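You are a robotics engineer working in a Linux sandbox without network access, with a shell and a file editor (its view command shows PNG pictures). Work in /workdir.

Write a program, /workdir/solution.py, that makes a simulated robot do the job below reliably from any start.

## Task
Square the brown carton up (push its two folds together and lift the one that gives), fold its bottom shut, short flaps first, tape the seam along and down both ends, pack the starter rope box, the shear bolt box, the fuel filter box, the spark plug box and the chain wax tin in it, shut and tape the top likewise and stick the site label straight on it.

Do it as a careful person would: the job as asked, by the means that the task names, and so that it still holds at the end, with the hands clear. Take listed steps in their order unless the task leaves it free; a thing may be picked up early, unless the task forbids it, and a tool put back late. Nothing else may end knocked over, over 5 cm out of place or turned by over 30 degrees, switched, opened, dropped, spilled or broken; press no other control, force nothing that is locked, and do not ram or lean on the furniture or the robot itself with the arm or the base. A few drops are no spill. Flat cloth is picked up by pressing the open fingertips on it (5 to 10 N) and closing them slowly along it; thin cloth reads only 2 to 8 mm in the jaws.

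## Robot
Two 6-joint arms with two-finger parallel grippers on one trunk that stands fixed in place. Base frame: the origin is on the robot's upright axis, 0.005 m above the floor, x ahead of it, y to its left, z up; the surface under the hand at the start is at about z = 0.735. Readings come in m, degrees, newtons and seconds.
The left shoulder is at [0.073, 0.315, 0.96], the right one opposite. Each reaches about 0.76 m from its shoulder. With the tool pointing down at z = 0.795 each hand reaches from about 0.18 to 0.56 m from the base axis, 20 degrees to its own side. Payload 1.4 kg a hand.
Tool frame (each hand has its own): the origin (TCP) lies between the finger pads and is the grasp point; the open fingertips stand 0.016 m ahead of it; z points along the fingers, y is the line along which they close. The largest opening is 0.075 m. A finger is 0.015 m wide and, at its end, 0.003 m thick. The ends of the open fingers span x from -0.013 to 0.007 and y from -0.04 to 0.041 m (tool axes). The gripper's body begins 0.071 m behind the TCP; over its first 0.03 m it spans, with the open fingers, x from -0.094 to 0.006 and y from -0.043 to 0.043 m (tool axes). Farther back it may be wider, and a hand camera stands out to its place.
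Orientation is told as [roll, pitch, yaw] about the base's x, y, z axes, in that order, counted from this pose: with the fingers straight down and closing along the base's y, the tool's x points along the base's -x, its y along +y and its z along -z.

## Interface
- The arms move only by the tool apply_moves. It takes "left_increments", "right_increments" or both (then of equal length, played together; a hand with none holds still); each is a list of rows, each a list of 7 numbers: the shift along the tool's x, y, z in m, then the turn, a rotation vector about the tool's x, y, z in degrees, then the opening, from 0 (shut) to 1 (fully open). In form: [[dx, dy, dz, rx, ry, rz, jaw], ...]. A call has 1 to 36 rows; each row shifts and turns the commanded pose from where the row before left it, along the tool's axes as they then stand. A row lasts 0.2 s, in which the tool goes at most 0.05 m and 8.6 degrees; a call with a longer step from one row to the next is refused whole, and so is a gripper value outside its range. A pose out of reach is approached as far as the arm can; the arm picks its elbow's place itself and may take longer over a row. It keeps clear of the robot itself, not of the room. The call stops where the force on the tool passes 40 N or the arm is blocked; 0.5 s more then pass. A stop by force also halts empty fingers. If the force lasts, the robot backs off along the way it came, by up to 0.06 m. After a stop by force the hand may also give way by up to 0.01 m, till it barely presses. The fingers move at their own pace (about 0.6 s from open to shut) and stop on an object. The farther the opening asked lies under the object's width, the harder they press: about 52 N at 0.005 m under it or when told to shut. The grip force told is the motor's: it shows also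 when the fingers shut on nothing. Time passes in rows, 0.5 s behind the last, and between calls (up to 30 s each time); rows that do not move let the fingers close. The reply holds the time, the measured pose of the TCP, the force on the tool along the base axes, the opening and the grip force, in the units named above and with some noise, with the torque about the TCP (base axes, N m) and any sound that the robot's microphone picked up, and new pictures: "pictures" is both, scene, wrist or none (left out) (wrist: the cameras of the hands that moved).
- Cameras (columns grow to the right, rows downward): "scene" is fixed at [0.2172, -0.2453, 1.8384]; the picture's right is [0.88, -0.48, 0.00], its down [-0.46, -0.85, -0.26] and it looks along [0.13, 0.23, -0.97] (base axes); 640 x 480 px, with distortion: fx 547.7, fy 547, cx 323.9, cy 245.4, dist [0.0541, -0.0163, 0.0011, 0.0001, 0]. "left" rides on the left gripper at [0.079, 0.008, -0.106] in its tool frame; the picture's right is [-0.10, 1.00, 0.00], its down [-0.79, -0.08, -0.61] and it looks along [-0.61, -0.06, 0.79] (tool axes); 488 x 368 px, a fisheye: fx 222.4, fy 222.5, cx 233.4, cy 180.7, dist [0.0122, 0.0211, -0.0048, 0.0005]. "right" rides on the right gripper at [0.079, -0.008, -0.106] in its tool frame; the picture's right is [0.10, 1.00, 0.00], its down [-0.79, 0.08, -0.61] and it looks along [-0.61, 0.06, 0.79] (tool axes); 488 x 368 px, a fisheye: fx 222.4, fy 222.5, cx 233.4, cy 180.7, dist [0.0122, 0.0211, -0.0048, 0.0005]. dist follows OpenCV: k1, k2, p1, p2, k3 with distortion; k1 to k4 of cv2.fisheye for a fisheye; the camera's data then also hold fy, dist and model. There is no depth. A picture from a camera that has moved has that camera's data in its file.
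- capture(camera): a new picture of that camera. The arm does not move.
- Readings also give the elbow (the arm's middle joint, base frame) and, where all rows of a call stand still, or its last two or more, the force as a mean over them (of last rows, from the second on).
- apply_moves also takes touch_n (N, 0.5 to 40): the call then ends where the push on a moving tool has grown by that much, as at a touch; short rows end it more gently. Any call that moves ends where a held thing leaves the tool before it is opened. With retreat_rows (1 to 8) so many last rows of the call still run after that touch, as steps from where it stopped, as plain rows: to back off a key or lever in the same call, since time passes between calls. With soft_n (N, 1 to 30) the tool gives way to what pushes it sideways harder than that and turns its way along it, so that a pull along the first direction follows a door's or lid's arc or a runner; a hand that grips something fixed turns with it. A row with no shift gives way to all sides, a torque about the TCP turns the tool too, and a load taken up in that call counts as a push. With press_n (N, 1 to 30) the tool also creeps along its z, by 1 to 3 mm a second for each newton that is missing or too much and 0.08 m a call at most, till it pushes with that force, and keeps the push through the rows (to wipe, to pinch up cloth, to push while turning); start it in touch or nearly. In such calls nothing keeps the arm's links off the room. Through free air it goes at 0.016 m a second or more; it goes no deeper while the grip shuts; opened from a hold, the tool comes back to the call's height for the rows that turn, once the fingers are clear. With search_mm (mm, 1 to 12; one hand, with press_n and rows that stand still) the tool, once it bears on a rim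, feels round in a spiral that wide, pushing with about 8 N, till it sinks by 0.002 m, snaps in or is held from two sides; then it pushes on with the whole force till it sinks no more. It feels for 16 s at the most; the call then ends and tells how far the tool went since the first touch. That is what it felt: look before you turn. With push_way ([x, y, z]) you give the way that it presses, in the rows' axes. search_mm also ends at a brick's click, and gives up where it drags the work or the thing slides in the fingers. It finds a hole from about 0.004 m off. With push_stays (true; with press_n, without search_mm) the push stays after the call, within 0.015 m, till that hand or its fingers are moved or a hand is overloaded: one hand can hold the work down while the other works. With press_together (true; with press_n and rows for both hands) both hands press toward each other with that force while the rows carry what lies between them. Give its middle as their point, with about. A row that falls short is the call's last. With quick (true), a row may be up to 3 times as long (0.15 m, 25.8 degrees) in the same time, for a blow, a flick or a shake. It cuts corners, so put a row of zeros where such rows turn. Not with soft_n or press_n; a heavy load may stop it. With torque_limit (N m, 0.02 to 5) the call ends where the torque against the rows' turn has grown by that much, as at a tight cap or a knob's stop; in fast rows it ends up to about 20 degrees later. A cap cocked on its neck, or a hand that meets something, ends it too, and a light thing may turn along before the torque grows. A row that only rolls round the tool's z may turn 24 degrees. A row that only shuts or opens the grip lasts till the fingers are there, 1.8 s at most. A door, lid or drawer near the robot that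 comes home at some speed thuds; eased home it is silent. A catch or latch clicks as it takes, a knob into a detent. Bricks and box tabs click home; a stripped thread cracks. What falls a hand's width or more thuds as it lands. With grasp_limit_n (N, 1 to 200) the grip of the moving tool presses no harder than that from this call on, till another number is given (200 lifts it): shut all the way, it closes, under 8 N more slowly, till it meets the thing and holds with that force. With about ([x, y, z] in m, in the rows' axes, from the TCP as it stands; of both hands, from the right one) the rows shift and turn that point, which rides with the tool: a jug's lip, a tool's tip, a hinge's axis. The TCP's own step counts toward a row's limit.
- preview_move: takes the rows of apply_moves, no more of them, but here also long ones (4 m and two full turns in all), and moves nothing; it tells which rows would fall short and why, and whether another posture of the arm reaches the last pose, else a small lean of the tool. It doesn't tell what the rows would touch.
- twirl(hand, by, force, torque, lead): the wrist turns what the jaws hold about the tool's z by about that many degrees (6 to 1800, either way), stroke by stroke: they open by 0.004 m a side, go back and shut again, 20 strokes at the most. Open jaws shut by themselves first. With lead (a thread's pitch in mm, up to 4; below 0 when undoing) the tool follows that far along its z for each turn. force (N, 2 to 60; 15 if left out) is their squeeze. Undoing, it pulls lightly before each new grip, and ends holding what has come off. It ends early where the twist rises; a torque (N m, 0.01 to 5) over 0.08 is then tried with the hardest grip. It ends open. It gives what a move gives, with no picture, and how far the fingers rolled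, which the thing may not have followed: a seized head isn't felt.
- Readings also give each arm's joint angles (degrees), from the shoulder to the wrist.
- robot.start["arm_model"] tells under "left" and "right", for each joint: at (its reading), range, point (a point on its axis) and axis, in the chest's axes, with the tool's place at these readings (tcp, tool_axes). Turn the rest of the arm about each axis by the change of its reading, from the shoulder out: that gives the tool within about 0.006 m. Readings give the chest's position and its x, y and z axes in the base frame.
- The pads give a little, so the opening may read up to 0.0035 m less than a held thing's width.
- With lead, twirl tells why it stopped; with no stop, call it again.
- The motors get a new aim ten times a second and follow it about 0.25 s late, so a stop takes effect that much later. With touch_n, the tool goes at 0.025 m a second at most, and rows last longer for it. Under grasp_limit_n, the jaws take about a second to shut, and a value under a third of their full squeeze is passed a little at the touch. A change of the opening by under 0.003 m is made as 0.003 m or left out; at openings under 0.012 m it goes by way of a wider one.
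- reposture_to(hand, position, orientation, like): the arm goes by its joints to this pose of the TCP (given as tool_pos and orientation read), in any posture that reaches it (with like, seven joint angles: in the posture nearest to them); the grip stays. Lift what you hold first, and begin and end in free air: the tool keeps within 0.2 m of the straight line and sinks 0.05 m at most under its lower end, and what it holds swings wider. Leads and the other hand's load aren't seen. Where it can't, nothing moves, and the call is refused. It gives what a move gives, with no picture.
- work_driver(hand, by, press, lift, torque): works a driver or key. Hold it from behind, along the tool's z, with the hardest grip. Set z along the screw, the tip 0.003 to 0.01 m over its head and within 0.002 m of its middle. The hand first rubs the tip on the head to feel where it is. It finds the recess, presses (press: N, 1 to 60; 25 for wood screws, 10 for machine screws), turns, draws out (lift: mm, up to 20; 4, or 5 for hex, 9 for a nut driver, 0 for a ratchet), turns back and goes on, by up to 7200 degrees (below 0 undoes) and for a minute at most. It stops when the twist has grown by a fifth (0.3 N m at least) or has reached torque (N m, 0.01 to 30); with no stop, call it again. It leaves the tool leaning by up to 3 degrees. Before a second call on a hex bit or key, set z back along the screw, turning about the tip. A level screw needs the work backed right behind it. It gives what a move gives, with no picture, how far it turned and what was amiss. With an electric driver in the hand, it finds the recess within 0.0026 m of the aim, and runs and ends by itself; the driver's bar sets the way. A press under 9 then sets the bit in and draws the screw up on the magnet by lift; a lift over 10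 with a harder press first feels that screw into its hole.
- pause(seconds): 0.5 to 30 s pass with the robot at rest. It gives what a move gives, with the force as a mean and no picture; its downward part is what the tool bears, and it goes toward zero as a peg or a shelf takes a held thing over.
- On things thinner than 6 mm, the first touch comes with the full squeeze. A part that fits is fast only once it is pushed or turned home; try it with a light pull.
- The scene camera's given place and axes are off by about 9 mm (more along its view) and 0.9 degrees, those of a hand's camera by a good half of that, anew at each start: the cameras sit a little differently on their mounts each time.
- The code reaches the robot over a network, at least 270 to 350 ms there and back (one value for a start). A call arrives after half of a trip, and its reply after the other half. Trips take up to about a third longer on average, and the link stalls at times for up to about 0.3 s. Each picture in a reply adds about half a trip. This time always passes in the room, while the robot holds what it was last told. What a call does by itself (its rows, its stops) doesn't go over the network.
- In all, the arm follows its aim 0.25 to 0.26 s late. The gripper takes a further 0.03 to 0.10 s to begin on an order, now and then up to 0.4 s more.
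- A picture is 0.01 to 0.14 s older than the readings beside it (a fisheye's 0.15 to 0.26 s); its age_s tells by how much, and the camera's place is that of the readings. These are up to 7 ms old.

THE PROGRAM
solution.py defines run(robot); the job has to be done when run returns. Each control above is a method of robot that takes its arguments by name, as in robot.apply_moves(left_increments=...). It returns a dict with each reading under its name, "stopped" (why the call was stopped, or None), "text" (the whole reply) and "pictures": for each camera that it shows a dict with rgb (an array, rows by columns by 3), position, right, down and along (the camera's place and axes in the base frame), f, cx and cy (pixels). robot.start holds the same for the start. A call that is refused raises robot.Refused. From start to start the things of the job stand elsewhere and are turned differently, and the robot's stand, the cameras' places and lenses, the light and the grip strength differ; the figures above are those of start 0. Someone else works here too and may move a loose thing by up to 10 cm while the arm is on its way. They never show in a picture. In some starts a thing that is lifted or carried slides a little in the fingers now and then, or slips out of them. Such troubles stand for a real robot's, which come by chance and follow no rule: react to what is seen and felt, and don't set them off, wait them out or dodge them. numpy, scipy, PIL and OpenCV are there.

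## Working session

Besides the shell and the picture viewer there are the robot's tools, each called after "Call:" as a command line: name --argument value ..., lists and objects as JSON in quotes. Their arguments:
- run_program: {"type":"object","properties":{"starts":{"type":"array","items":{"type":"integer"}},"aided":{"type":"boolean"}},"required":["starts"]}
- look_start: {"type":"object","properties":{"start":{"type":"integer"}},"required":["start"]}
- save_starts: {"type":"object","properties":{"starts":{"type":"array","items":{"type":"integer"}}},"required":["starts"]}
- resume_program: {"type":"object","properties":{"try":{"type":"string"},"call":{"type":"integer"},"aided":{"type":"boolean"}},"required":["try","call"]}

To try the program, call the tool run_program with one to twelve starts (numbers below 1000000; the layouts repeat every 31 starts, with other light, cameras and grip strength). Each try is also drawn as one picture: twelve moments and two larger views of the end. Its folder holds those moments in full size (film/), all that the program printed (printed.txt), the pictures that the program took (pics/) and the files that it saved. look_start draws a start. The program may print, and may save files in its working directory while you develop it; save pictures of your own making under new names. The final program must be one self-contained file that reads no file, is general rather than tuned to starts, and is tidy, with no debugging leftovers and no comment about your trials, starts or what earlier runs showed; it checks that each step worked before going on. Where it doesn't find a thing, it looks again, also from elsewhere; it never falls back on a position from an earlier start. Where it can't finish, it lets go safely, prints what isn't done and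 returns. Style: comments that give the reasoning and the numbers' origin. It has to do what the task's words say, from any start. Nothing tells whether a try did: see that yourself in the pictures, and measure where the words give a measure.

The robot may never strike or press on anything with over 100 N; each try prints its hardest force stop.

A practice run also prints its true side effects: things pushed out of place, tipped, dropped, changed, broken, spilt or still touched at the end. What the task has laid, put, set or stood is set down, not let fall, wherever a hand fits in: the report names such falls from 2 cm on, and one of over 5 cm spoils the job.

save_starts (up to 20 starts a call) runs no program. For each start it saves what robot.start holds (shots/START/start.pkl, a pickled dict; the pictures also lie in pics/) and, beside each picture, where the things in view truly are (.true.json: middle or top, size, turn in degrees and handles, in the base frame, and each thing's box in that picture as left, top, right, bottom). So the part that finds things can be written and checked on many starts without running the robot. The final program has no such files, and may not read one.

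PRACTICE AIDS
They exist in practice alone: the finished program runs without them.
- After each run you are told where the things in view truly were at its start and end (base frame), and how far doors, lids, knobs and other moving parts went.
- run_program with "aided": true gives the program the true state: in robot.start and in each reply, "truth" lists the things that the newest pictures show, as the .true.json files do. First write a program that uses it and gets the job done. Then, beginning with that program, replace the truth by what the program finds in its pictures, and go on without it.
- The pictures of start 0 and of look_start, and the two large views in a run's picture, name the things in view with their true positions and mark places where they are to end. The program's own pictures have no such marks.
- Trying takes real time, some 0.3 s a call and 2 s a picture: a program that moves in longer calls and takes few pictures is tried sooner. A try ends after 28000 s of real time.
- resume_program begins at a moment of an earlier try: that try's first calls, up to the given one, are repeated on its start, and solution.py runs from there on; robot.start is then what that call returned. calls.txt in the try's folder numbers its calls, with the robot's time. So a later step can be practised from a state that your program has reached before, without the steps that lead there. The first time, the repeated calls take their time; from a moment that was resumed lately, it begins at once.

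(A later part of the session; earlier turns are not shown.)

View /workdir/v/a.png

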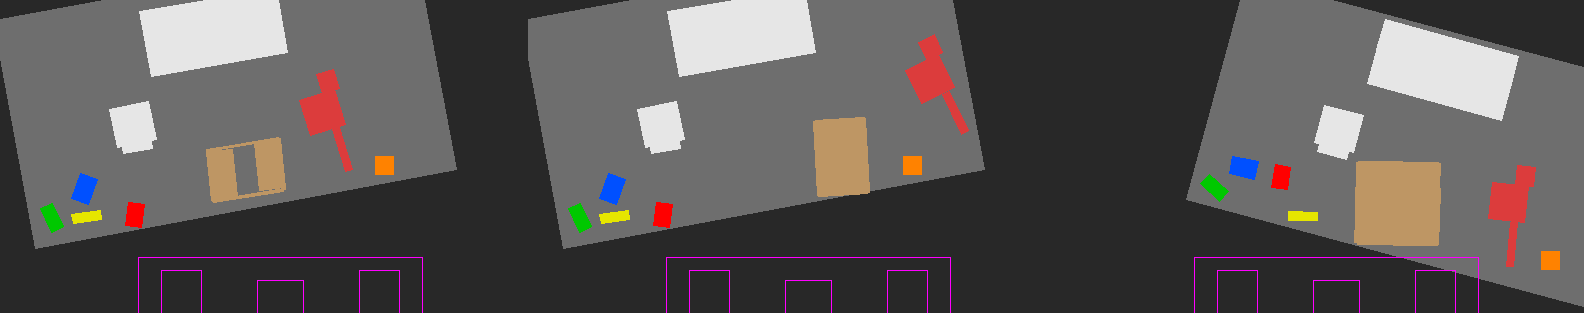

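```bash
cd /workdir && wc -l src/*.py && cat src/h_carrying.py
```

```text
   170 src/a_geometry.py
   209 src/b_motion.py
   173 src/c_cameras.py
   177 src/d_shapes.py
   201 src/e_sight.py
   221 src/f_things.py
   316 src/g_bench.py
   193 src/h_carrying.py
   184 src/i_squaring.py
   272 src/j_spots.py
    99 src/k_flaps.py
   158 src/l_taping.py
    64 src/m_packing.py
   125 src/n_label.py
    68 src/z_run.py
  2630 total


# ---------------------------------------------------------------- taking and putting down

def persist(step, bench, *arguments):
    """Do a step that starts from what it sees; try again if it fails."""
    for tries_left in range(5, -1, -1):
        try:
            return step(bench, *arguments)
        except Failed as trouble:
            recover(bench)
            if not tries_left:
                raise
            print(f"Once more, since {trouble}.")


def recover(bench):
    """Get both hands into free air, and look for what has slipped out of them."""
    lost = [release(arm) for arm in bench.arms if arm.load.thing and has_slipped(arm)]
    bench.withdraw()
    for thing in lost:
        search(bench, thing, bench.look())


def search(bench, thing, views):
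    """Find a thing that has fallen. Only in the carton can it be hidden."""
    try:
        bench.find(thing, views)
    except Failed:
        if thing not in bench.goods or not bench.carton.holds(thing.pose):
            raise
        print(f"The {thing.name} was last held over the carton, and is not to be seen outside it.")


def has_slipped(arm):
    return arm.gap < arm.load.thing.width - 0.012


def release(arm):
    """Note that an arm's load now lies below where it was held."""
    thing, pose = arm.load.thing, arm.pose @ arm.load.seat
    thing.take([*pose[:2, 3], yaw_of(pose)])
    arm.load = Load()
    return thing


def best_grasp(bench, thing, room_after=lambda load: AMPLE):
    """The path to a grasp for which room_after(load) says that the thing can be put down."""
    blocks = bench.obstacles(thing)

    def room_for(path):
        spare = room(thing.arm, path, blocks)
        return min(spare, room_after(thing.as_load(path[-1].pose))) if spare > 0 else spare

    return rate(thing.grasps(), room_for).option


def take(bench, thing, room_after):
    """Grasp and lift a thing, unless it is held already."""
    arm = thing.arm
    if arm.load.thing is thing:
        return
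    path = bench.reach_for(thing, lambda: {
        arm: needed(best_grasp(bench, thing, room_after), f"take the {thing.name}")})[arm]
    bench.move({arm: path}, speed=0.06)
    if norm(arm.miss) < 0.012:
        bench.shut(arm, thing.grip)
    LOG('  take', thing.name, STATE(bench, [arm]))
    if abs(arm.gap - thing.width) > 0.007:
        bench.move({arm: [path[-1]] * 2 + path[::-1]}, speed=0.06)
        raise Failed(f"the grasp missed the {thing.name}")
    thing.home = thing.pose if thing.home is None else thing.home
    # As far as the hand has missed its aim along the jaws' line, they have centred the thing.
    missed = nudge(change_of(path[-1].pose, arm.pose) * [1, 0, 1, 0, 1, 0])
    arm.load, thing.pose = thing.as_load(path[-1].pose @ missed), None
    bench.move({arm: [Aim(shift(z=0.05) @ path[-1].pose)]}, speed=0.06)


def check_hold(arm):
    if has_slipped(arm):
        raise Failed(f"the {arm.load.thing.name} has slipped out")


def gauge(bench, arm):
    """See how a load sits in the jaws: it may have slid or swivelled between them."""
    def pose(v):
        return arm.pose @ nudge([v[0], 0, v[1], 0, v[2], 0]) @ arm.load.seat

    thing, (view,) = arm.load.thing, bench.look([arm])
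    check_hold(arm)
    del view.loads[arm]
    found = fit([view], lambda v: {thing.colour: apply(pose(v), thing.faces)}, [0, 0, 0],
                [0.006, 0.006, 6], FROM_AFAR)
    LOG('  gauge #%d' % G.n, thing.name, found.values * [1e3, 1e3, 1], found.match, found.shown, found.doubt * [1e3, 1e3, 1])
    if found.match > 0.5:
        arm.load = thing.as_load(arm.pose, pose(found.values))


def lowering(pose, load):
    """The path that sets a load down at a pose, with the gap to which the jaws will open."""
    return [Aim(shift(z=height) @ pose @ inv(load.seat), min(load.thing.width + 0.02, OPENING))
            for height in (0.06, 0.01, -0.001)]


def held(path):
    """A path with the jaws left as they are."""
    return [aim._replace(gap=None) for aim in path]


def set_down(bench, arm, path):
    """Follow a path with the jaws shut, open them at its end and go back along it."""
    bench.move({arm: held(path)}, speed=0.06)
    LOG('  down', STATE(bench, [arm]))
    for aside in ((-0.005, 0.007), (0, -0.014), (0.005, 0.007)):
        if arm.miss[2] > 0.014:  # it has landed on an edge
            path = [aim._replace(pose=aim.pose @ shift(*aside)) for aim in path]
            bench.move({arm: held(path[-3:])}, speed=0.06)
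            LOG('  down again', STATE(bench, [arm]))
    if arm.miss[2] > 0.03:
        bench.move({arm: held(path[::-1])}, speed=0.08)
        raise Failed(f"the {arm.load.thing.name} does not get down to its place")
    check_hold(arm)
    release(arm)
    bench.move({arm: [path[-1]] * 2 + path[::-1]}, speed=0.08)


def parking_places(bench, thing, keep_out=(), grasp=None):
    """Free places for a thing; they cost least where it is easily taken again, far from the carton."""
    arm, blocks = thing.arm, bench.obstacles(thing) + [hull(bench.carton, bench.carton.pose, 0.015)]
    places = np.array([placed(*arm.shoulder[:2, 3], thing.height, way * arm.side) @ placed(far, 0, 0, yaw)
                       for way in range(-45, 91, 3) for far in np.arange(0.2, 0.63, 0.02) for yaw in (0, -35, 35)])
    around = moved(places, balls_on([block(*box) for box in thing.boxes]))
    places = places[(bench.on_table(around).min(1) > 0.015) & (distance_to(blocks, around) > 0.03)
                    & (distance_to(keep_out, around) > 0.025)]
    q, margin = arm.joints_for(places @ (thing.grasp() if grasp is None else grasp))
    spare = np.minimum(0.001 * margin, distance_to(bench.obstacles(thing), arm_balls(arm.links(q), OPENING)))
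    costs = (0.006 * (spare < 0.005) + 0.001 * np.clip(14 - margin, 0, 14) + np.clip(AMPLE - spare, 0, AMPLE) / 4
             + np.maximum(0.36 - norm((places - bench.carton.pose)[:, :3, 3]), 0) / 50)
    return list(zip(costs, places))


def put(bench, thing, places, regrasp=True):
    """Put a thing at the best of some (cost, pose) places."""
    arm, blocks = thing.arm, bench.obstacles(thing)

    def best_place(load):
        return rate(places, lambda pose: room(arm, lowering(pose, load), blocks, load))

    (take_for if regrasp else take)(bench, thing, lambda load: best_place(load).room)
    path = lowering(needed(best_place(arm.load).option, f"put the {thing.name} down"), arm.load)
    bench.approach({arm: held(path)})
    set_down(bench, arm, path)
    bench.find(thing, bench.look([arm]))


def drawing_paths(good):
    """Two slanting fingers reach 12 mm down behind a box's far edge and draw it along."""
    for yaw, pitch, far, aside in itertools.product(range(0, 360, 30 if good.round else 90), (30, 40, 46, 51, 56),
                                                    (0.08, 0.05), (0, 0.25, -0.25)):
        deep, wide = np.roll(good.size[:2], yaw // 90)
        yield pitch / 1e4 + (0.08 - far) / 10 + abs(aside) / 100, [
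            touching(good.pose @ turn(Z, yaw), [deep / 2 + out - way, aside * way, good.size[2] + up],
                     hand(0 * Z, 0, pitch), [0.006, 0, TIP - 0.012 / cos(pitch)], gap=wide / 2)
            for out, up, way in ((0.008, 0.05, 0), (0.008, 0, 0), (0, 0, far / 2), (0, 0, far), (0.008, 0.05, far))]


def draw_nearer(bench, good):
    """For a box that lies across, too far out for the fingers to point down."""
    arm, blocks = good.arm, bench.obstacles(good)
    paths = bench.reach_for(good, lambda: {arm: choose(
        drawing_paths(good), lambda path: room(arm, path, blocks, good.as_load(path[1].pose, good.pose)),
        f"reach the {good.name}")})
    LOG('  draw', good.name)
    bench.move(paths, speed=0.05)
    good.pose = paths[arm][-1].pose @ inv(paths[arm][0].pose) @ good.pose
    bench.find(good, bench.look([arm]))


def take_for(bench, thing, room_after):
    """Take a thing by a grasp that suits some work. If it lies or is held such that there is none,
    it is first put where it can be taken better."""
    arm = thing.arm
    if arm.load.thing not in (None, thing):
        put(bench, arm.load.thing, parking_places(bench, arm.load.thing))
    for _ in range(3):
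        if thing in bench.goods and not arm.load.thing and not best_grasp(bench, thing):
            draw_nearer(bench, thing)
    if room_after(arm.load) <= 0 if arm.load.thing else not best_grasp(bench, thing, room_after):
        LOG('  regrasp', thing.name)
        grasp = choose([(k / 1000, thing.grasp(pitch)) for k, pitch in enumerate(thing.pitches)],
                       lambda grasp: room_after(thing.as_load(grasp, np.eye(4))), f"handle the {thing.name}")
        put(bench, thing, parking_places(bench, thing, grasp=grasp), regrasp=False)
    take(bench, thing, room_after)
```

```bash
cd /workdir && cat src/f_things.py src/g_bench.py
```

```text
# ---------------------------------------------------------------- the things on the table

class Thing:
    """A rigid thing that lies on the table: how it looks, the room it takes, and where it is."""

    def __init__(self, name, colour, faces, boxes, yaws, height=0.0, weight=0.0, centre=(0, 0, 0)):
        self.name, self.colour, self.faces, self.boxes = name, colour, faces, boxes
        self.yaws = yaws  # the ways it may lie
        self.height = height  # of its frame over the table
        self.weight, self.centre = weight, centre
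        self.pose = None  # while it is not found yet, in a hand or packed
        self.home = None  # where it was first taken from
        self.arm = None  # the one on its side of the table
        self.neighbours = []

    def blocks(self):
        return [] if self.pose is None else [block(*box, self.pose) for box in self.boxes]

    def blocks_at_home(self):
        return [] if self.home is None else [block(*box, self.home) for box in self.boxes]

    def screens(self):
        """The blocks of the other things that are high enough to hide a part of this one."""
        blocks = [each for other in self.neighbours for each in Thing.blocks(other)]
        return [(pose, half) for pose, half in blocks if pose[2, 3] + half[2] > 0.02]

    def facing(self, tool):
        return self.pose

    def as_load(self, tool, pose=None):
        """What a tool will carry that grasps the thing where it lies, or holds it at a pose."""
        seat = inv(tool) @ (self.facing(tool) if pose is None else pose)
        blocks = [block(*box, seat) for box in self.boxes]
        return Load(self, self.weight, apply(seat, self.centre), seat, blocks, balls_on(blocks))

    def fit_at(self, views, x, y, yaw):
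        def model(v):
            return {self.colour: apply(placed(v[0], v[1], self.height, v[2]), self.faces)}
        return fit(views, model, [x, y, yaw], [0.02, 0.02, 12 if len(self.yaws) > 1 else 1e-3],
                   screens=self.screens())

    def take(self, values):
        self.pose = placed(*values[:2], self.height, values[2])

    def accept(self, found):
        """Take a fit's values if it is good; less will do if it only confirms what was believed."""
        stayed = self.pose is not None and norm(found.values[:2] - self.pose[:2, 3]) < 0.012
        good = found.match > (0.4 if stayed else 0.55) and found.shown > 100
        if good:
            self.take(found.values)
        return good

    def refit(self, views):
        """Correct the pose by views in which the thing should be about where it was."""
        return self.accept(self.fit_at(views, *self.pose[:2, 3], yaw_of(self.pose)))

    def fits_on(self, views, free):
        level = self.height + self.faces[..., 2].mean()
        plan = np.where(free, from_above(views, self.colour, level), -1)
        return [self.fit_at(views, x, y, yaw)
                for score, x, y, yaw in likely_places(plan, self.faces, self.yaws)[:6] if score > 0.15]

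    def best_fit(self, views, free):
        """Look for the thing where it was and on all the free cells of the ground plan."""
        fits = self.fits_on(views, free)
        if self.pose is not None:
            fits.append(self.fit_at(views, *self.pose[:2, 3], yaw_of(self.pose)))
        return max(fits, key=lambda found: found.match, default=Fit(np.zeros(3), 0, 0, None))


class Gun(Thing):
    width, grip = 0.022, 200  # of its handle; as hard as the jaws can
    pitches = 34, 28, 20, 10, 0

    def __init__(self):
        super().__init__("tape gun", "gun", np.vstack([GUN_HANDLE, GUN_ROLL]), GUN_BOXES,
                         range(-110, 71, 10), GUN_HALF, 4.3, (0.015, -0.005, 0))

    @staticmethod
    def grasp(pitch=34):
        """Across the handle, just behind the roll. More pitch would put the camera on the handle."""
        return hand([-0.04 - 0.0012 * max(25 - pitch, 0), HANDLE_Y, -0.015], 0, pitch)

    def grasps(self):
        for pitch in self.pitches:
            yield (34 - pitch) / 3000, [Aim(shift(z=height) @ self.pose @ self.grasp(pitch), 0.05)
                                        for height in (0.08, 0)]


class Good(Thing):
    """One of the things to pack; its frame is in the middle of its foot."""

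    grip = 12  # newtons; a light box is spoilt by a hard grip
    pitches = -2, -5, 1, 5, 12, -12, 24, 36, 48

    def __init__(self, name, colour, size):
        self.size = length, width, height = size
        self.width, self.round = width, length == width
        box = (-length / 2, length / 2, -width / 2, width / 2, 0, height)
        outline = circle(0, 0, length / 2) if self.round else rectangle(*box[:4])
        super().__init__(name, colour, prism(outline, 0, height), [box],
                         [0] if self.round else range(0, 180, 30), 0.0, 0.7, height / 2 * Z)

    def facing(self, tool):
        """Of its poses that look alike, the one whose y is nearest to the tool's."""
        off = wrap(yaw_of(tool @ turn(Z, 90)) - 90 - yaw_of(self.pose))
        return self.pose @ turn(Z, off if self.round else 180 * (abs(off) > 90))

    def grasp(self, pitch=-3, lean=0):
        """Across its width, half way down. Held off its middle, it would swivel between the pads."""
        return hand([0.012 * sin(pitch), 0, self.size[2] / 2 + 0.002], 0, pitch, lean)

    def grasps(self):
        outward = np.degrees(np.arctan2(*(self.pose - self.arm.shoulder)[1::-1, 3]))
        yaws = outward + np.arange(-75, 76, 25) if self.round else yaw_of(self.pose) + np.array([0, 180])
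        gap = min(self.width + 0.022, OPENING)
        for yaw, pitch, lean in itertools.product(yaws, self.pitches, (0, -8, 8, -16, 16)):
            rise = gap / 2 * abs(sin(lean))  # of one open finger, while the other sinks as much
            pose = placed(*self.pose[:2, 3], -rise, yaw) @ self.grasp(pitch, lean)
            if 4 * rise < self.size[2] + 0.004:
                yield (abs(pitch) / 6000 + abs(lean) / 2000 + abs(wrap(yaw - outward)) / 1e5,
                       [Aim(shift(z=height) @ pose, gap) for height in (0.06, 0.03, 0)])


class Carton(Thing):
    """The carton, with its frame on the table under its middle. It changes shape: corner is the
    angle between its walls, flaps how far each is folded in, and tilt how it rests."""

    name, colour, yaws, height, pose = "carton", "card", range(-135, -40, 5), 0.0, None

    def __init__(self):
        self.corner, self.flaps, self.tilt = 2.0, np.zeros(8), turn(X, 90)
        self.taped = False  # whether the flaps at +z are

    def at(self, pose):
        """A likeness of the carton at another pose."""
        other = copy.copy(self)
        other.pose, other.flaps = pose, self.flaps.copy()
        return other

    def become(self, other):
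        vars(self).update(vars(other))

    def shut(self):
        """Its likeness with the upper flaps taped down."""
        other = self.at(self.pose)
        other.corner, other.flaps[:4], other.taped = 90.0, 90, True
        return other

    def tipped(self, goal):
        """Its likeness after a quarter turn away from the robot. When it then stands, its ends are
        renamed so that +z is up."""
        other = self.at(goal)
        other.tilt = (turn(Y, 90) @ inv(ahead(self.pose)) @ self.pose @ self.tilt).round()
        if other.tilt[2, 2] < 0:
            other.tilt, other.flaps = other.tilt @ turn(Y, 180), np.roll(self.flaps, 4)
            other.corner, other.taped = 180 - self.corner, False
        if other.tilt[2, 2] > 0:
            other.pose, other.tilt = goal @ other.tilt, np.eye(4)
        other.yaws = yaw_of(other.pose) + np.arange(-40, 41, 8)
        return other

    @property
    def stands(self):
        return self.tilt[2, 2] > 0.5

    def holds(self, pose):
        return (np.abs(inv(self.pose) @ pose)[:2, 3] < [LONG / 2, SHORT / 2]).all()

    def shape(self, corner, flaps):
        faces = apply(self.tilt, carton_faces(corner, flaps))
        return faces - faces[..., 2].min() * Z

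    @property
    def faces(self):
        return self.shape(self.corner, self.flaps)

    @property
    def boxes(self):
        return [np.c_[self.faces.min((0, 1)), self.faces.max((0, 1))].ravel()]

    @property
    def body(self):
        """The frame in its middle."""
        return resting(self.pose, self.tilt, carton_faces(self.corner, self.flaps))

    @property
    def top(self):
        """The frame between the hinges of the standing carton's upper long flaps."""
        return self.body @ shift(z=HEIGHT / 2)

    def blocks(self):
        if self.pose is None:
            return []
        return [block(-length / 2, length / 2, -CARD, 0, 0, depth, self.body @ pose)
                for pose, length, depth in carton_panels(self.corner, self.flaps)]

    def fit_at(self, views, x, y, yaw):
        def model(v):
            return {"card": apply(placed(v[0], v[1], 0, v[2]),
                                  self.shape(v[3], np.r_[v[4:], self.flaps[4:]]))}
        return fit(views, model, [x, y, yaw, self.corner, *self.flaps[:4]],
                   [0.03, 0.03, 10, 10 if self.flaps.max() < 80 else 0.5, *np.where(self.taped, 0.01, 2 + self.flaps[:4] / 10)], FROM_AFAR,
                   self.screens())

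    def take(self, values):
        super().take(values)
        self.corner, self.flaps[:4] = values[3] if values[3] > AJAR else 2.0, values[4:]
        self.yaws = values[2] + np.arange(-80, 81, 8)

    def fits_on(self, views, free):
        """Until it is tipped up, it may have opened by any angle."""
        believed, fits = self.corner, []
        opening = self.pose is not None and np.allclose(self.tilt, turn(X, 90))
        for self.corner in (2, 25, 55, 85) if opening else [believed]:
            fits += super().fits_on(views, free)
            fits += [self.fit_at(views, *self.pose[:2, 3], yaw_of(self.pose))] if opening else []
        self.corner = believed
        return fits


# ---------------------------------------------------------------- looking and finding ways

AMPLE = 0.015  # more clearance than this is no better: a hand gets within about 5 mm of its aim
Choice = namedtuple("Choice", "score room option")


def clearance(arm, path, blocks):
    frames = arm.links(arm.joints_for(np.array([aim.pose for aim in path]))[0])
    return distance_to(blocks, arm_balls(frames, arm.gap, arm.load)).min()


def room(arm, path, blocks, load=None):
    """The least clearance along a path of aims; a degree from a joint's stop counts as 1.5 mm.
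    Only the fingers and what they hold may touch the table."""
    q, margin = arm.joints_for(np.array([aim.pose for aim in path]))
    if margin.min() < 0:
        return -1.0
    frames = arm.links(q)
    gap = max(arm.gap if aim.gap is None else aim.gap for aim in path)
    spare = min(0.0015 * margin.min(), (body_balls(frames) @ [0, 0, 1, -1]).min() + 0.005,
                distance_to(blocks, arm_balls(frames, gap, load or arm.load)).min())
    # For a push the hand is sent farther than it gets, and the robot refuses that near its chest.
    sent = [at + GIVE * arm.torques(links, apply(aim.pose, aim.at), aim.force)
            for at, links, aim in zip(q, frames, path) if spare > 0 and norm(aim.force) > 6]
    return min(spare, distance_to(CHEST, body_balls(arm.links(sent))).min()) if sent else spare


def rate(options, room_for):
    """Of (cost, option) pairs, the one with the most room beyond its cost."""
    chosen = Choice(-1.0, -1.0, None)
    for cost, option in sorted(options, key=lambda pair: pair[0]):
        if AMPLE - cost <= chosen.score:
            break
        spare = min(room_for(option), AMPLE)
        if spare > 0 and spare - cost > chosen.score:
            chosen = Choice(spare - cost, spare, option)
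    return chosen


def needed(option, what):
    if option is None:
        raise Failed(f"there is no room to {what}")
    return option


def choose(options, room_for, what):
    return needed(rate(options, room_for).option, what)


def best_path(arm, options, blocks, load=None):
    return rate(options, lambda path: room(arm, path, blocks, load)).option


def best_room(arm, options, blocks, load=None):
    return rate(options, lambda path: room(arm, path, blocks, load)).room


def choose_path(arm, options, blocks, what):
    return needed(best_path(arm, options, blocks), what)


def swept_by(arm, path, load=None):
    return [each for aim in path for each in
            arm_blocks(arm.links(arm.joints_for(aim.pose)[0]), aim.gap or 0, load or arm.load)]


def carried(change, path):
    """A path that has gone along with a thing's change of pose."""
    return [aim._replace(pose=change @ aim.pose, force=change[:3, :3] @ aim.force) for aim in path]


class Bench(Rig):
    """The robot at its table, with all that lies on it."""

    def __init__(self, robot):
        super().__init__(robot)
        self.table = None
        self.leaflet = Thing("leaflet", "white", LEAFLET_SHEET, LEAFLET_BOXES, range(-30, 31, 10))
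        self.carton = Carton()
        self.gun = Gun()
        self.label = Thing("label", "white", LABEL_SHEET, FEEDER_BOXES, range(-60, 61, 10),
                           FEEDER_HEIGHT)
        self.label_place = None  # on the carton's top, once it is laid
        self.goods = [Good(name, *looks) for name, looks in GOODS.items()]
        self.things = [self.leaflet, self.carton, self.gun, self.label, *self.goods]
        self.loose = [*self.goods, self.gun]
        for thing in self.things:  # the leaflet stands behind them all
            thing.neighbours = [other for other in self.things[1:] if other is not thing]
        self.dice = np.random.default_rng(0)

    def obstacles(self, *but):
        return CHEST + [each for thing in self.things if thing not in but for each in thing.blocks()]

    def fixtures(self):
        """What has to stay where it is."""
        return self.obstacles(self.carton, *self.loose)

    def other(self, arm):
        return self.arms[arm is self.left]

    def other_arm(self, arm, aim=None):
        """The other arm, where it is or at an aim, with the distance that the robot keeps from it."""
        return [(at, half + 0.015) for at, half in swept_by(self.other(arm), [aim or self.other(arm).aim])]

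    def on_table(self, points):
        """How far points are inside the table's rim."""
        inside = np.asarray(points)[..., :2] - self.table[:2, 3]
        return (TABLE_HALF - np.abs(inside @ self.table[:2, :2])).min(-1)

    def route(self, arm, goal, blocks, berth=0.03):
        """Joint angles that lead to an aim round the blocks: the shortest way through poses
        scattered above the straight one, of which only as many legs are checked as need be."""
        gap = max(arm.gap, goal.gap or 0)
        ends = np.array([arm.aim.pose, goal.pose])
        q = arm.joints_for(ends)[0]
        near = q[0] + (q[1] - q[0]) * self.dice.uniform(-0.1, 1.1, (300, 1)) + self.dice.normal(0, 12, (300, 6))
        near[:, 1:3] -= self.dice.uniform(0, 30, (300, 2))  # shoulder and elbow raise the hand
        nodes, margin = arm.joints_for(np.vstack([*(shift(z=z) @ ends for z in (0.04, 0.08, 0.14, 0.2)),
                                                  arm.links(near)[:, -1]]))
        nodes = np.vstack([q, nodes[margin > 6]])

        def clearance(joints):
            return distance_to([*blocks, block(-2, 2, -2, 2, -1, 0)], arm_balls(arm.links(joints), gap, arm.load))

        # A swing gives things a wide berth, except near its ends where they are closer.
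        spare = clearance(q)

        def clear(joints):
            least = np.minimum(spare - 0.003 + berth / 60 * norm(joints[:, None] - q), berth).min(1)
            return clearance(joints) >= least

        nodes = nodes[clear(nodes)]
        cost, checked = norm((nodes[:, None] - nodes) * SWEEP) + 10, set()
        while len(checked) < 300:
            before, chain = dijkstra(cost, indices=0, return_predecessors=True)[1], [1]
            while chain[0] > 0:
                chain.insert(0, before[chain[0]])
            if chain[0] < 0:
                break
            legs = [leg for leg in zip(chain, chain[1:]) if leg not in checked]
            if not legs:
                return nodes[chain[1:]]
            a, b = legs[0]
            checked.add((a, b))
            if not clear(np.linspace(nodes[a], nodes[b], int(cost[a, b] / 4))).all():
                cost[a, b] = cost[b, a] = np.inf
        if berth > 0.01:
            return self.route(arm, goal, blocks, berth / 2)
        raise Failed(f"the {arm.name} arm finds no free way")

    def travel(self, goals):
        """Take arms through free air to their aims: together if they stay apart, else in turn."""
        for arm, goal in goals.items():
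            if goal.gap is not None:
                if arm.load.thing:
                    raise Failed(f"the {arm.name} hand is not free")
                arm.aim = arm.aim._replace(gap=goal.gap)
        if len(goals) == 2:
            ways = eased({arm: self.route(arm, goals[arm], self.obstacles()) for arm in goals})
            left, right = (arm.links(ways[arm]) for arm in self.arms)
            if all(distance_to(arm_blocks(a, OPENING, self.left.load),
                               arm_balls(b, OPENING, self.right.load)) > 0.04
                   for a, b in zip(left, right)):
                self.swing(ways)
                return
        for arm in sorted(goals, key=lambda arm: -room(arm, [goals[arm]], self.other_arm(arm))):
            self.swing(eased({arm: self.route(arm, goals[arm], self.obstacles() + self.other_arm(arm))}))

    def withdraw(self):
        """Take hands that touch something back into free air."""
        for arm in self.arms:
            ways = [((back + up + 2 * out) / 100,
                     [Aim(shift(0, out * arm.side, up) @ arm.pose @ shift(z=-back) @ turn(Y, -pitch))])
                    for back, up, pitch in ((0, 0, 0), (0, 0.06, 0), (0.06, 0, 0), (0.05, 0.04, 0),
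                                            (0.05, 0.1, 10), (0.05, 0.15, 20)) for out in (0, 0.05)]
            path = (best_path(arm, ways, self.obstacles() + self.other_arm(arm))
                    or best_path(arm, ways[2:], CHEST) or ways[0][1])
            with contextlib.suppress(Failed):  # then it stays as far as it has got
                if not arm.load.blocks and arm.gap > arm.aim.gap + 0.0015:  # it is shut on a flap
                    self.move({arm: [Aim(arm.pose, max(arm.gap, 0.03))]}, rest=2)
                self.move({arm: path}, speed=0.06)

    def free_arms(self):
        return [arm for arm in self.arms if not arm.load.blocks]

    def viewpoint(self, arm, point, distance, blocks, aside=0.0):
        """A pose from which a hand's camera, on its own side of a point, looks down at it."""
        way = np.degrees(np.arctan2(*(point - arm.shoulder[:3, 3])[1::-1])) - arm.side * (15 + aside)
        options = []
        for yaw, pitch, further in itertools.product(range(-40, 41, 20), (-10, 5, 20, 35, 50),
                                                     (1, 0.8, 1.2, 1.5)):
            # The middle of what the fingers leave of the picture is 20 degrees off their line.
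            pose = (hand(point, way + yaw, pitch) @ turn(Y, -20) @ shift(z=-distance * further)
                    @ turn(Y, 20) @ shift(*FINGERTIP - arm.mount[:3, 3]))
            options.append(((abs(yaw) + abs(pitch - 25)) / 4000 + abs(further - 1) / 50, Aim(pose)))
        return rate(options, lambda aim: room(arm, [aim], blocks) - 0.015).option

    def views_of(self, point, arms, distance=0.36, aside=0.0):
        goals = {}
        for arm in arms:
            # An arm that stays, or whose pose is chosen already, is in the way of this one.
            beside = self.other_arm(arm, *goals.values()) if goals or len(arms) == 1 else []
            goals[arm] = self.viewpoint(arm, point, distance, self.obstacles() + beside, aside) or arm.aim
        self.travel(goals)
        return self.look(arms)

    def approach(self, paths, watched=False):
        """Bring hands to the start of their paths. An idle arm that is in the way or is to watch
        goes first, if it can to where it sees the carton."""
        for arm, path in paths.items():
            idle, swept = self.other(arm), swept_by(arm, path)
            if idle not in paths and (watched or clearance(idle, [idle.aim], swept) < 0.05):
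                blocks = self.obstacles() + self.other_arm(idle) + [(at, half + 0.05) for at, half in swept]
                aims = (self.viewpoint(idle, point, 0.36, blocks, 15)
                        for point in np.linspace(self.carton.body[:3, 3], [0.5, 0.45 * idle.side, 0], 4))
                self.travel({idle: next(filter(None, aims), idle.aim)})
        self.travel({arm: path[0] for arm, path in paths.items()})

    def free_for(self, thing):
        """The cells of the ground plan on which to look for a thing: the gun and the leaflet have
        the colours of several others."""
        cells = np.dstack([GROUND, np.zeros(GROUND.shape) + 0.01])[:, :, None]
        alike = [each for other in (self.gun, self.leaflet) if other is not thing
                 for each in other.blocks()]
        return (self.on_table(GROUND) > -0.03) & (distance_to(alike, cells) > 0)

    def seen_in(self, thing, views):
        """Whether the views show a thing, where it was or elsewhere; its pose is then set."""
        return (thing.pose is not None and thing.refit(views)
                or thing.accept(thing.best_fit(views, self.free_for(thing))))

    def find(self, thing, views=()):
        """Locate a thing in the views at hand; failing that, look at it, and then all round."""
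        if views and self.seen_in(thing, views):
            return
        self.withdraw()
        arms = self.free_arms()
        if thing.pose is not None:
            middle = apply(thing.pose, thing.faces.mean((0, 1)))
            nearest = min(arms, key=lambda arm: norm(arm.shoulder[:3, 3] - middle))
            for distance, aside in ((0.38, 0), (0.45, -25)):
                views = self.views_of(middle, arms if thing is self.carton else [nearest], distance, aside)
                if self.seen_in(thing, views):
                    return
        views = []
        for arm in arms:
            for x, y in ((0.45, 0.05), (0.6, 0.3), (0.55, 0.55), (0.35, 0.45)):
                views += self.views_of(np.array([x, y * arm.side, 0]), [arm], 0.4, -15)
        if not self.seen_in(thing, views):
            raise Failed(f"the {thing.name} is nowhere to be seen")

    def reach_for(self, thing, plan):
        """Bring hands to the start of the paths that plan() gives, and return these paths as they
        have to run for where the thing is seen from there: it may have been moved meanwhile."""
        for _ in range(4):
            paths, before = plan(), thing.pose
            self.approach(paths, thing is self.carton)
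            views = self.look(self.arms if thing is self.carton else list(paths))
            if not thing.refit(views):
                self.find(thing, views)
            elif (np.abs(change_of(before, thing.pose)) < [0.012] * 3 + [6] * 3).all():
                return {arm: carried(thing.pose @ inv(before), path) for arm, path in paths.items()}
            if norm(change_of(before, thing.pose)[:3]) > 0.03:
                break
        raise Failed(f"the {thing.name} is not where the hands expect it")

    def reach_for_carton(self, options, what, arms=None):
        """The same at the carton, for each hand by the best of its options(arm)."""
        return self.reach_for(self.carton, lambda: {
            arm: choose_path(arm, options(arm), self.obstacles(self.carton), what) for arm in arms or self.arms})

    def carton_became(self, after):
        """Find the carton, and tell whether it looks more as it should after some work than before."""
        carton, before = self.carton, self.carton.at(self.carton.pose)
        carton.become(after)
        views = self.views_of(carton.body[:3, 3], self.free_arms())
        new, old = (state.best_fit(views, self.free_for(carton)).match for state in (after, before))
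        LOG('  became', new, old)
        if new < old - 0.02:
            carton.become(before)
        self.find(carton, views)
        return new >= old - 0.02

    def survey(self):
        """Look all round, calibrate arms and cameras, and find the table and all that is on it."""
        views = []
        for q in SURVEY:
            self.swing(eased({arm: [q] for arm in self.arms}), gap=0)
            views += self.look()
        points = calibrate(views, self.arms)
        for arm in self.arms:
            arm.grey = balance([view for view in views if view.arm is arm])
        _, x, y, yaw = likely_places(from_above(views, "table", 0), TABLE_TOP, range(-24, 25, 3))[0]
        top = fit(views, lambda v: {"table": apply(nudge(v), TABLE_TOP)}, [x, y, 0, 0, 0, yaw],
                  [0.05, 0.05, 0.01, 1, 1, 3], FROM_AFAR)
        if top.match < 0.4:
            raise Failed("the table's rim is not to be seen")
        self.table = placed(*top.values[:2], 0, top.values[5])
        for arm in self.arms:
            arm.shoulder = self.table @ inv(nudge(top.values)) @ arm.shoulder
            arm.aim = arm.aim._replace(pose=arm.pose)
        for view in views:
            view.place()
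        # Nothing on the table but the leaflet is higher than the feeder.
        high = points[(self.on_table(points) > 0) & (np.abs(points[:, 2] - 0.18) < 0.09)]
        self.leaflet.pose = placed(*np.median(high, axis=0)[:2], 0, yaw) @ shift(-0.09, -0.02)
        for _ in range(3):
            self.leaflet.take(self.leaflet.fit_at(views, *self.leaflet.pose[:2, 3],
                                                  yaw_of(self.leaflet.pose)).values)
        for thing in [thing for thing in self.things[1:] if not self.seen_in(thing, views)]:
            self.find(thing)
        for thing in self.loose:
            thing.arm = self.left if (inv(self.table) @ thing.pose)[1, 3] > 0 else self.right
        self.gun.arm = self.right
```

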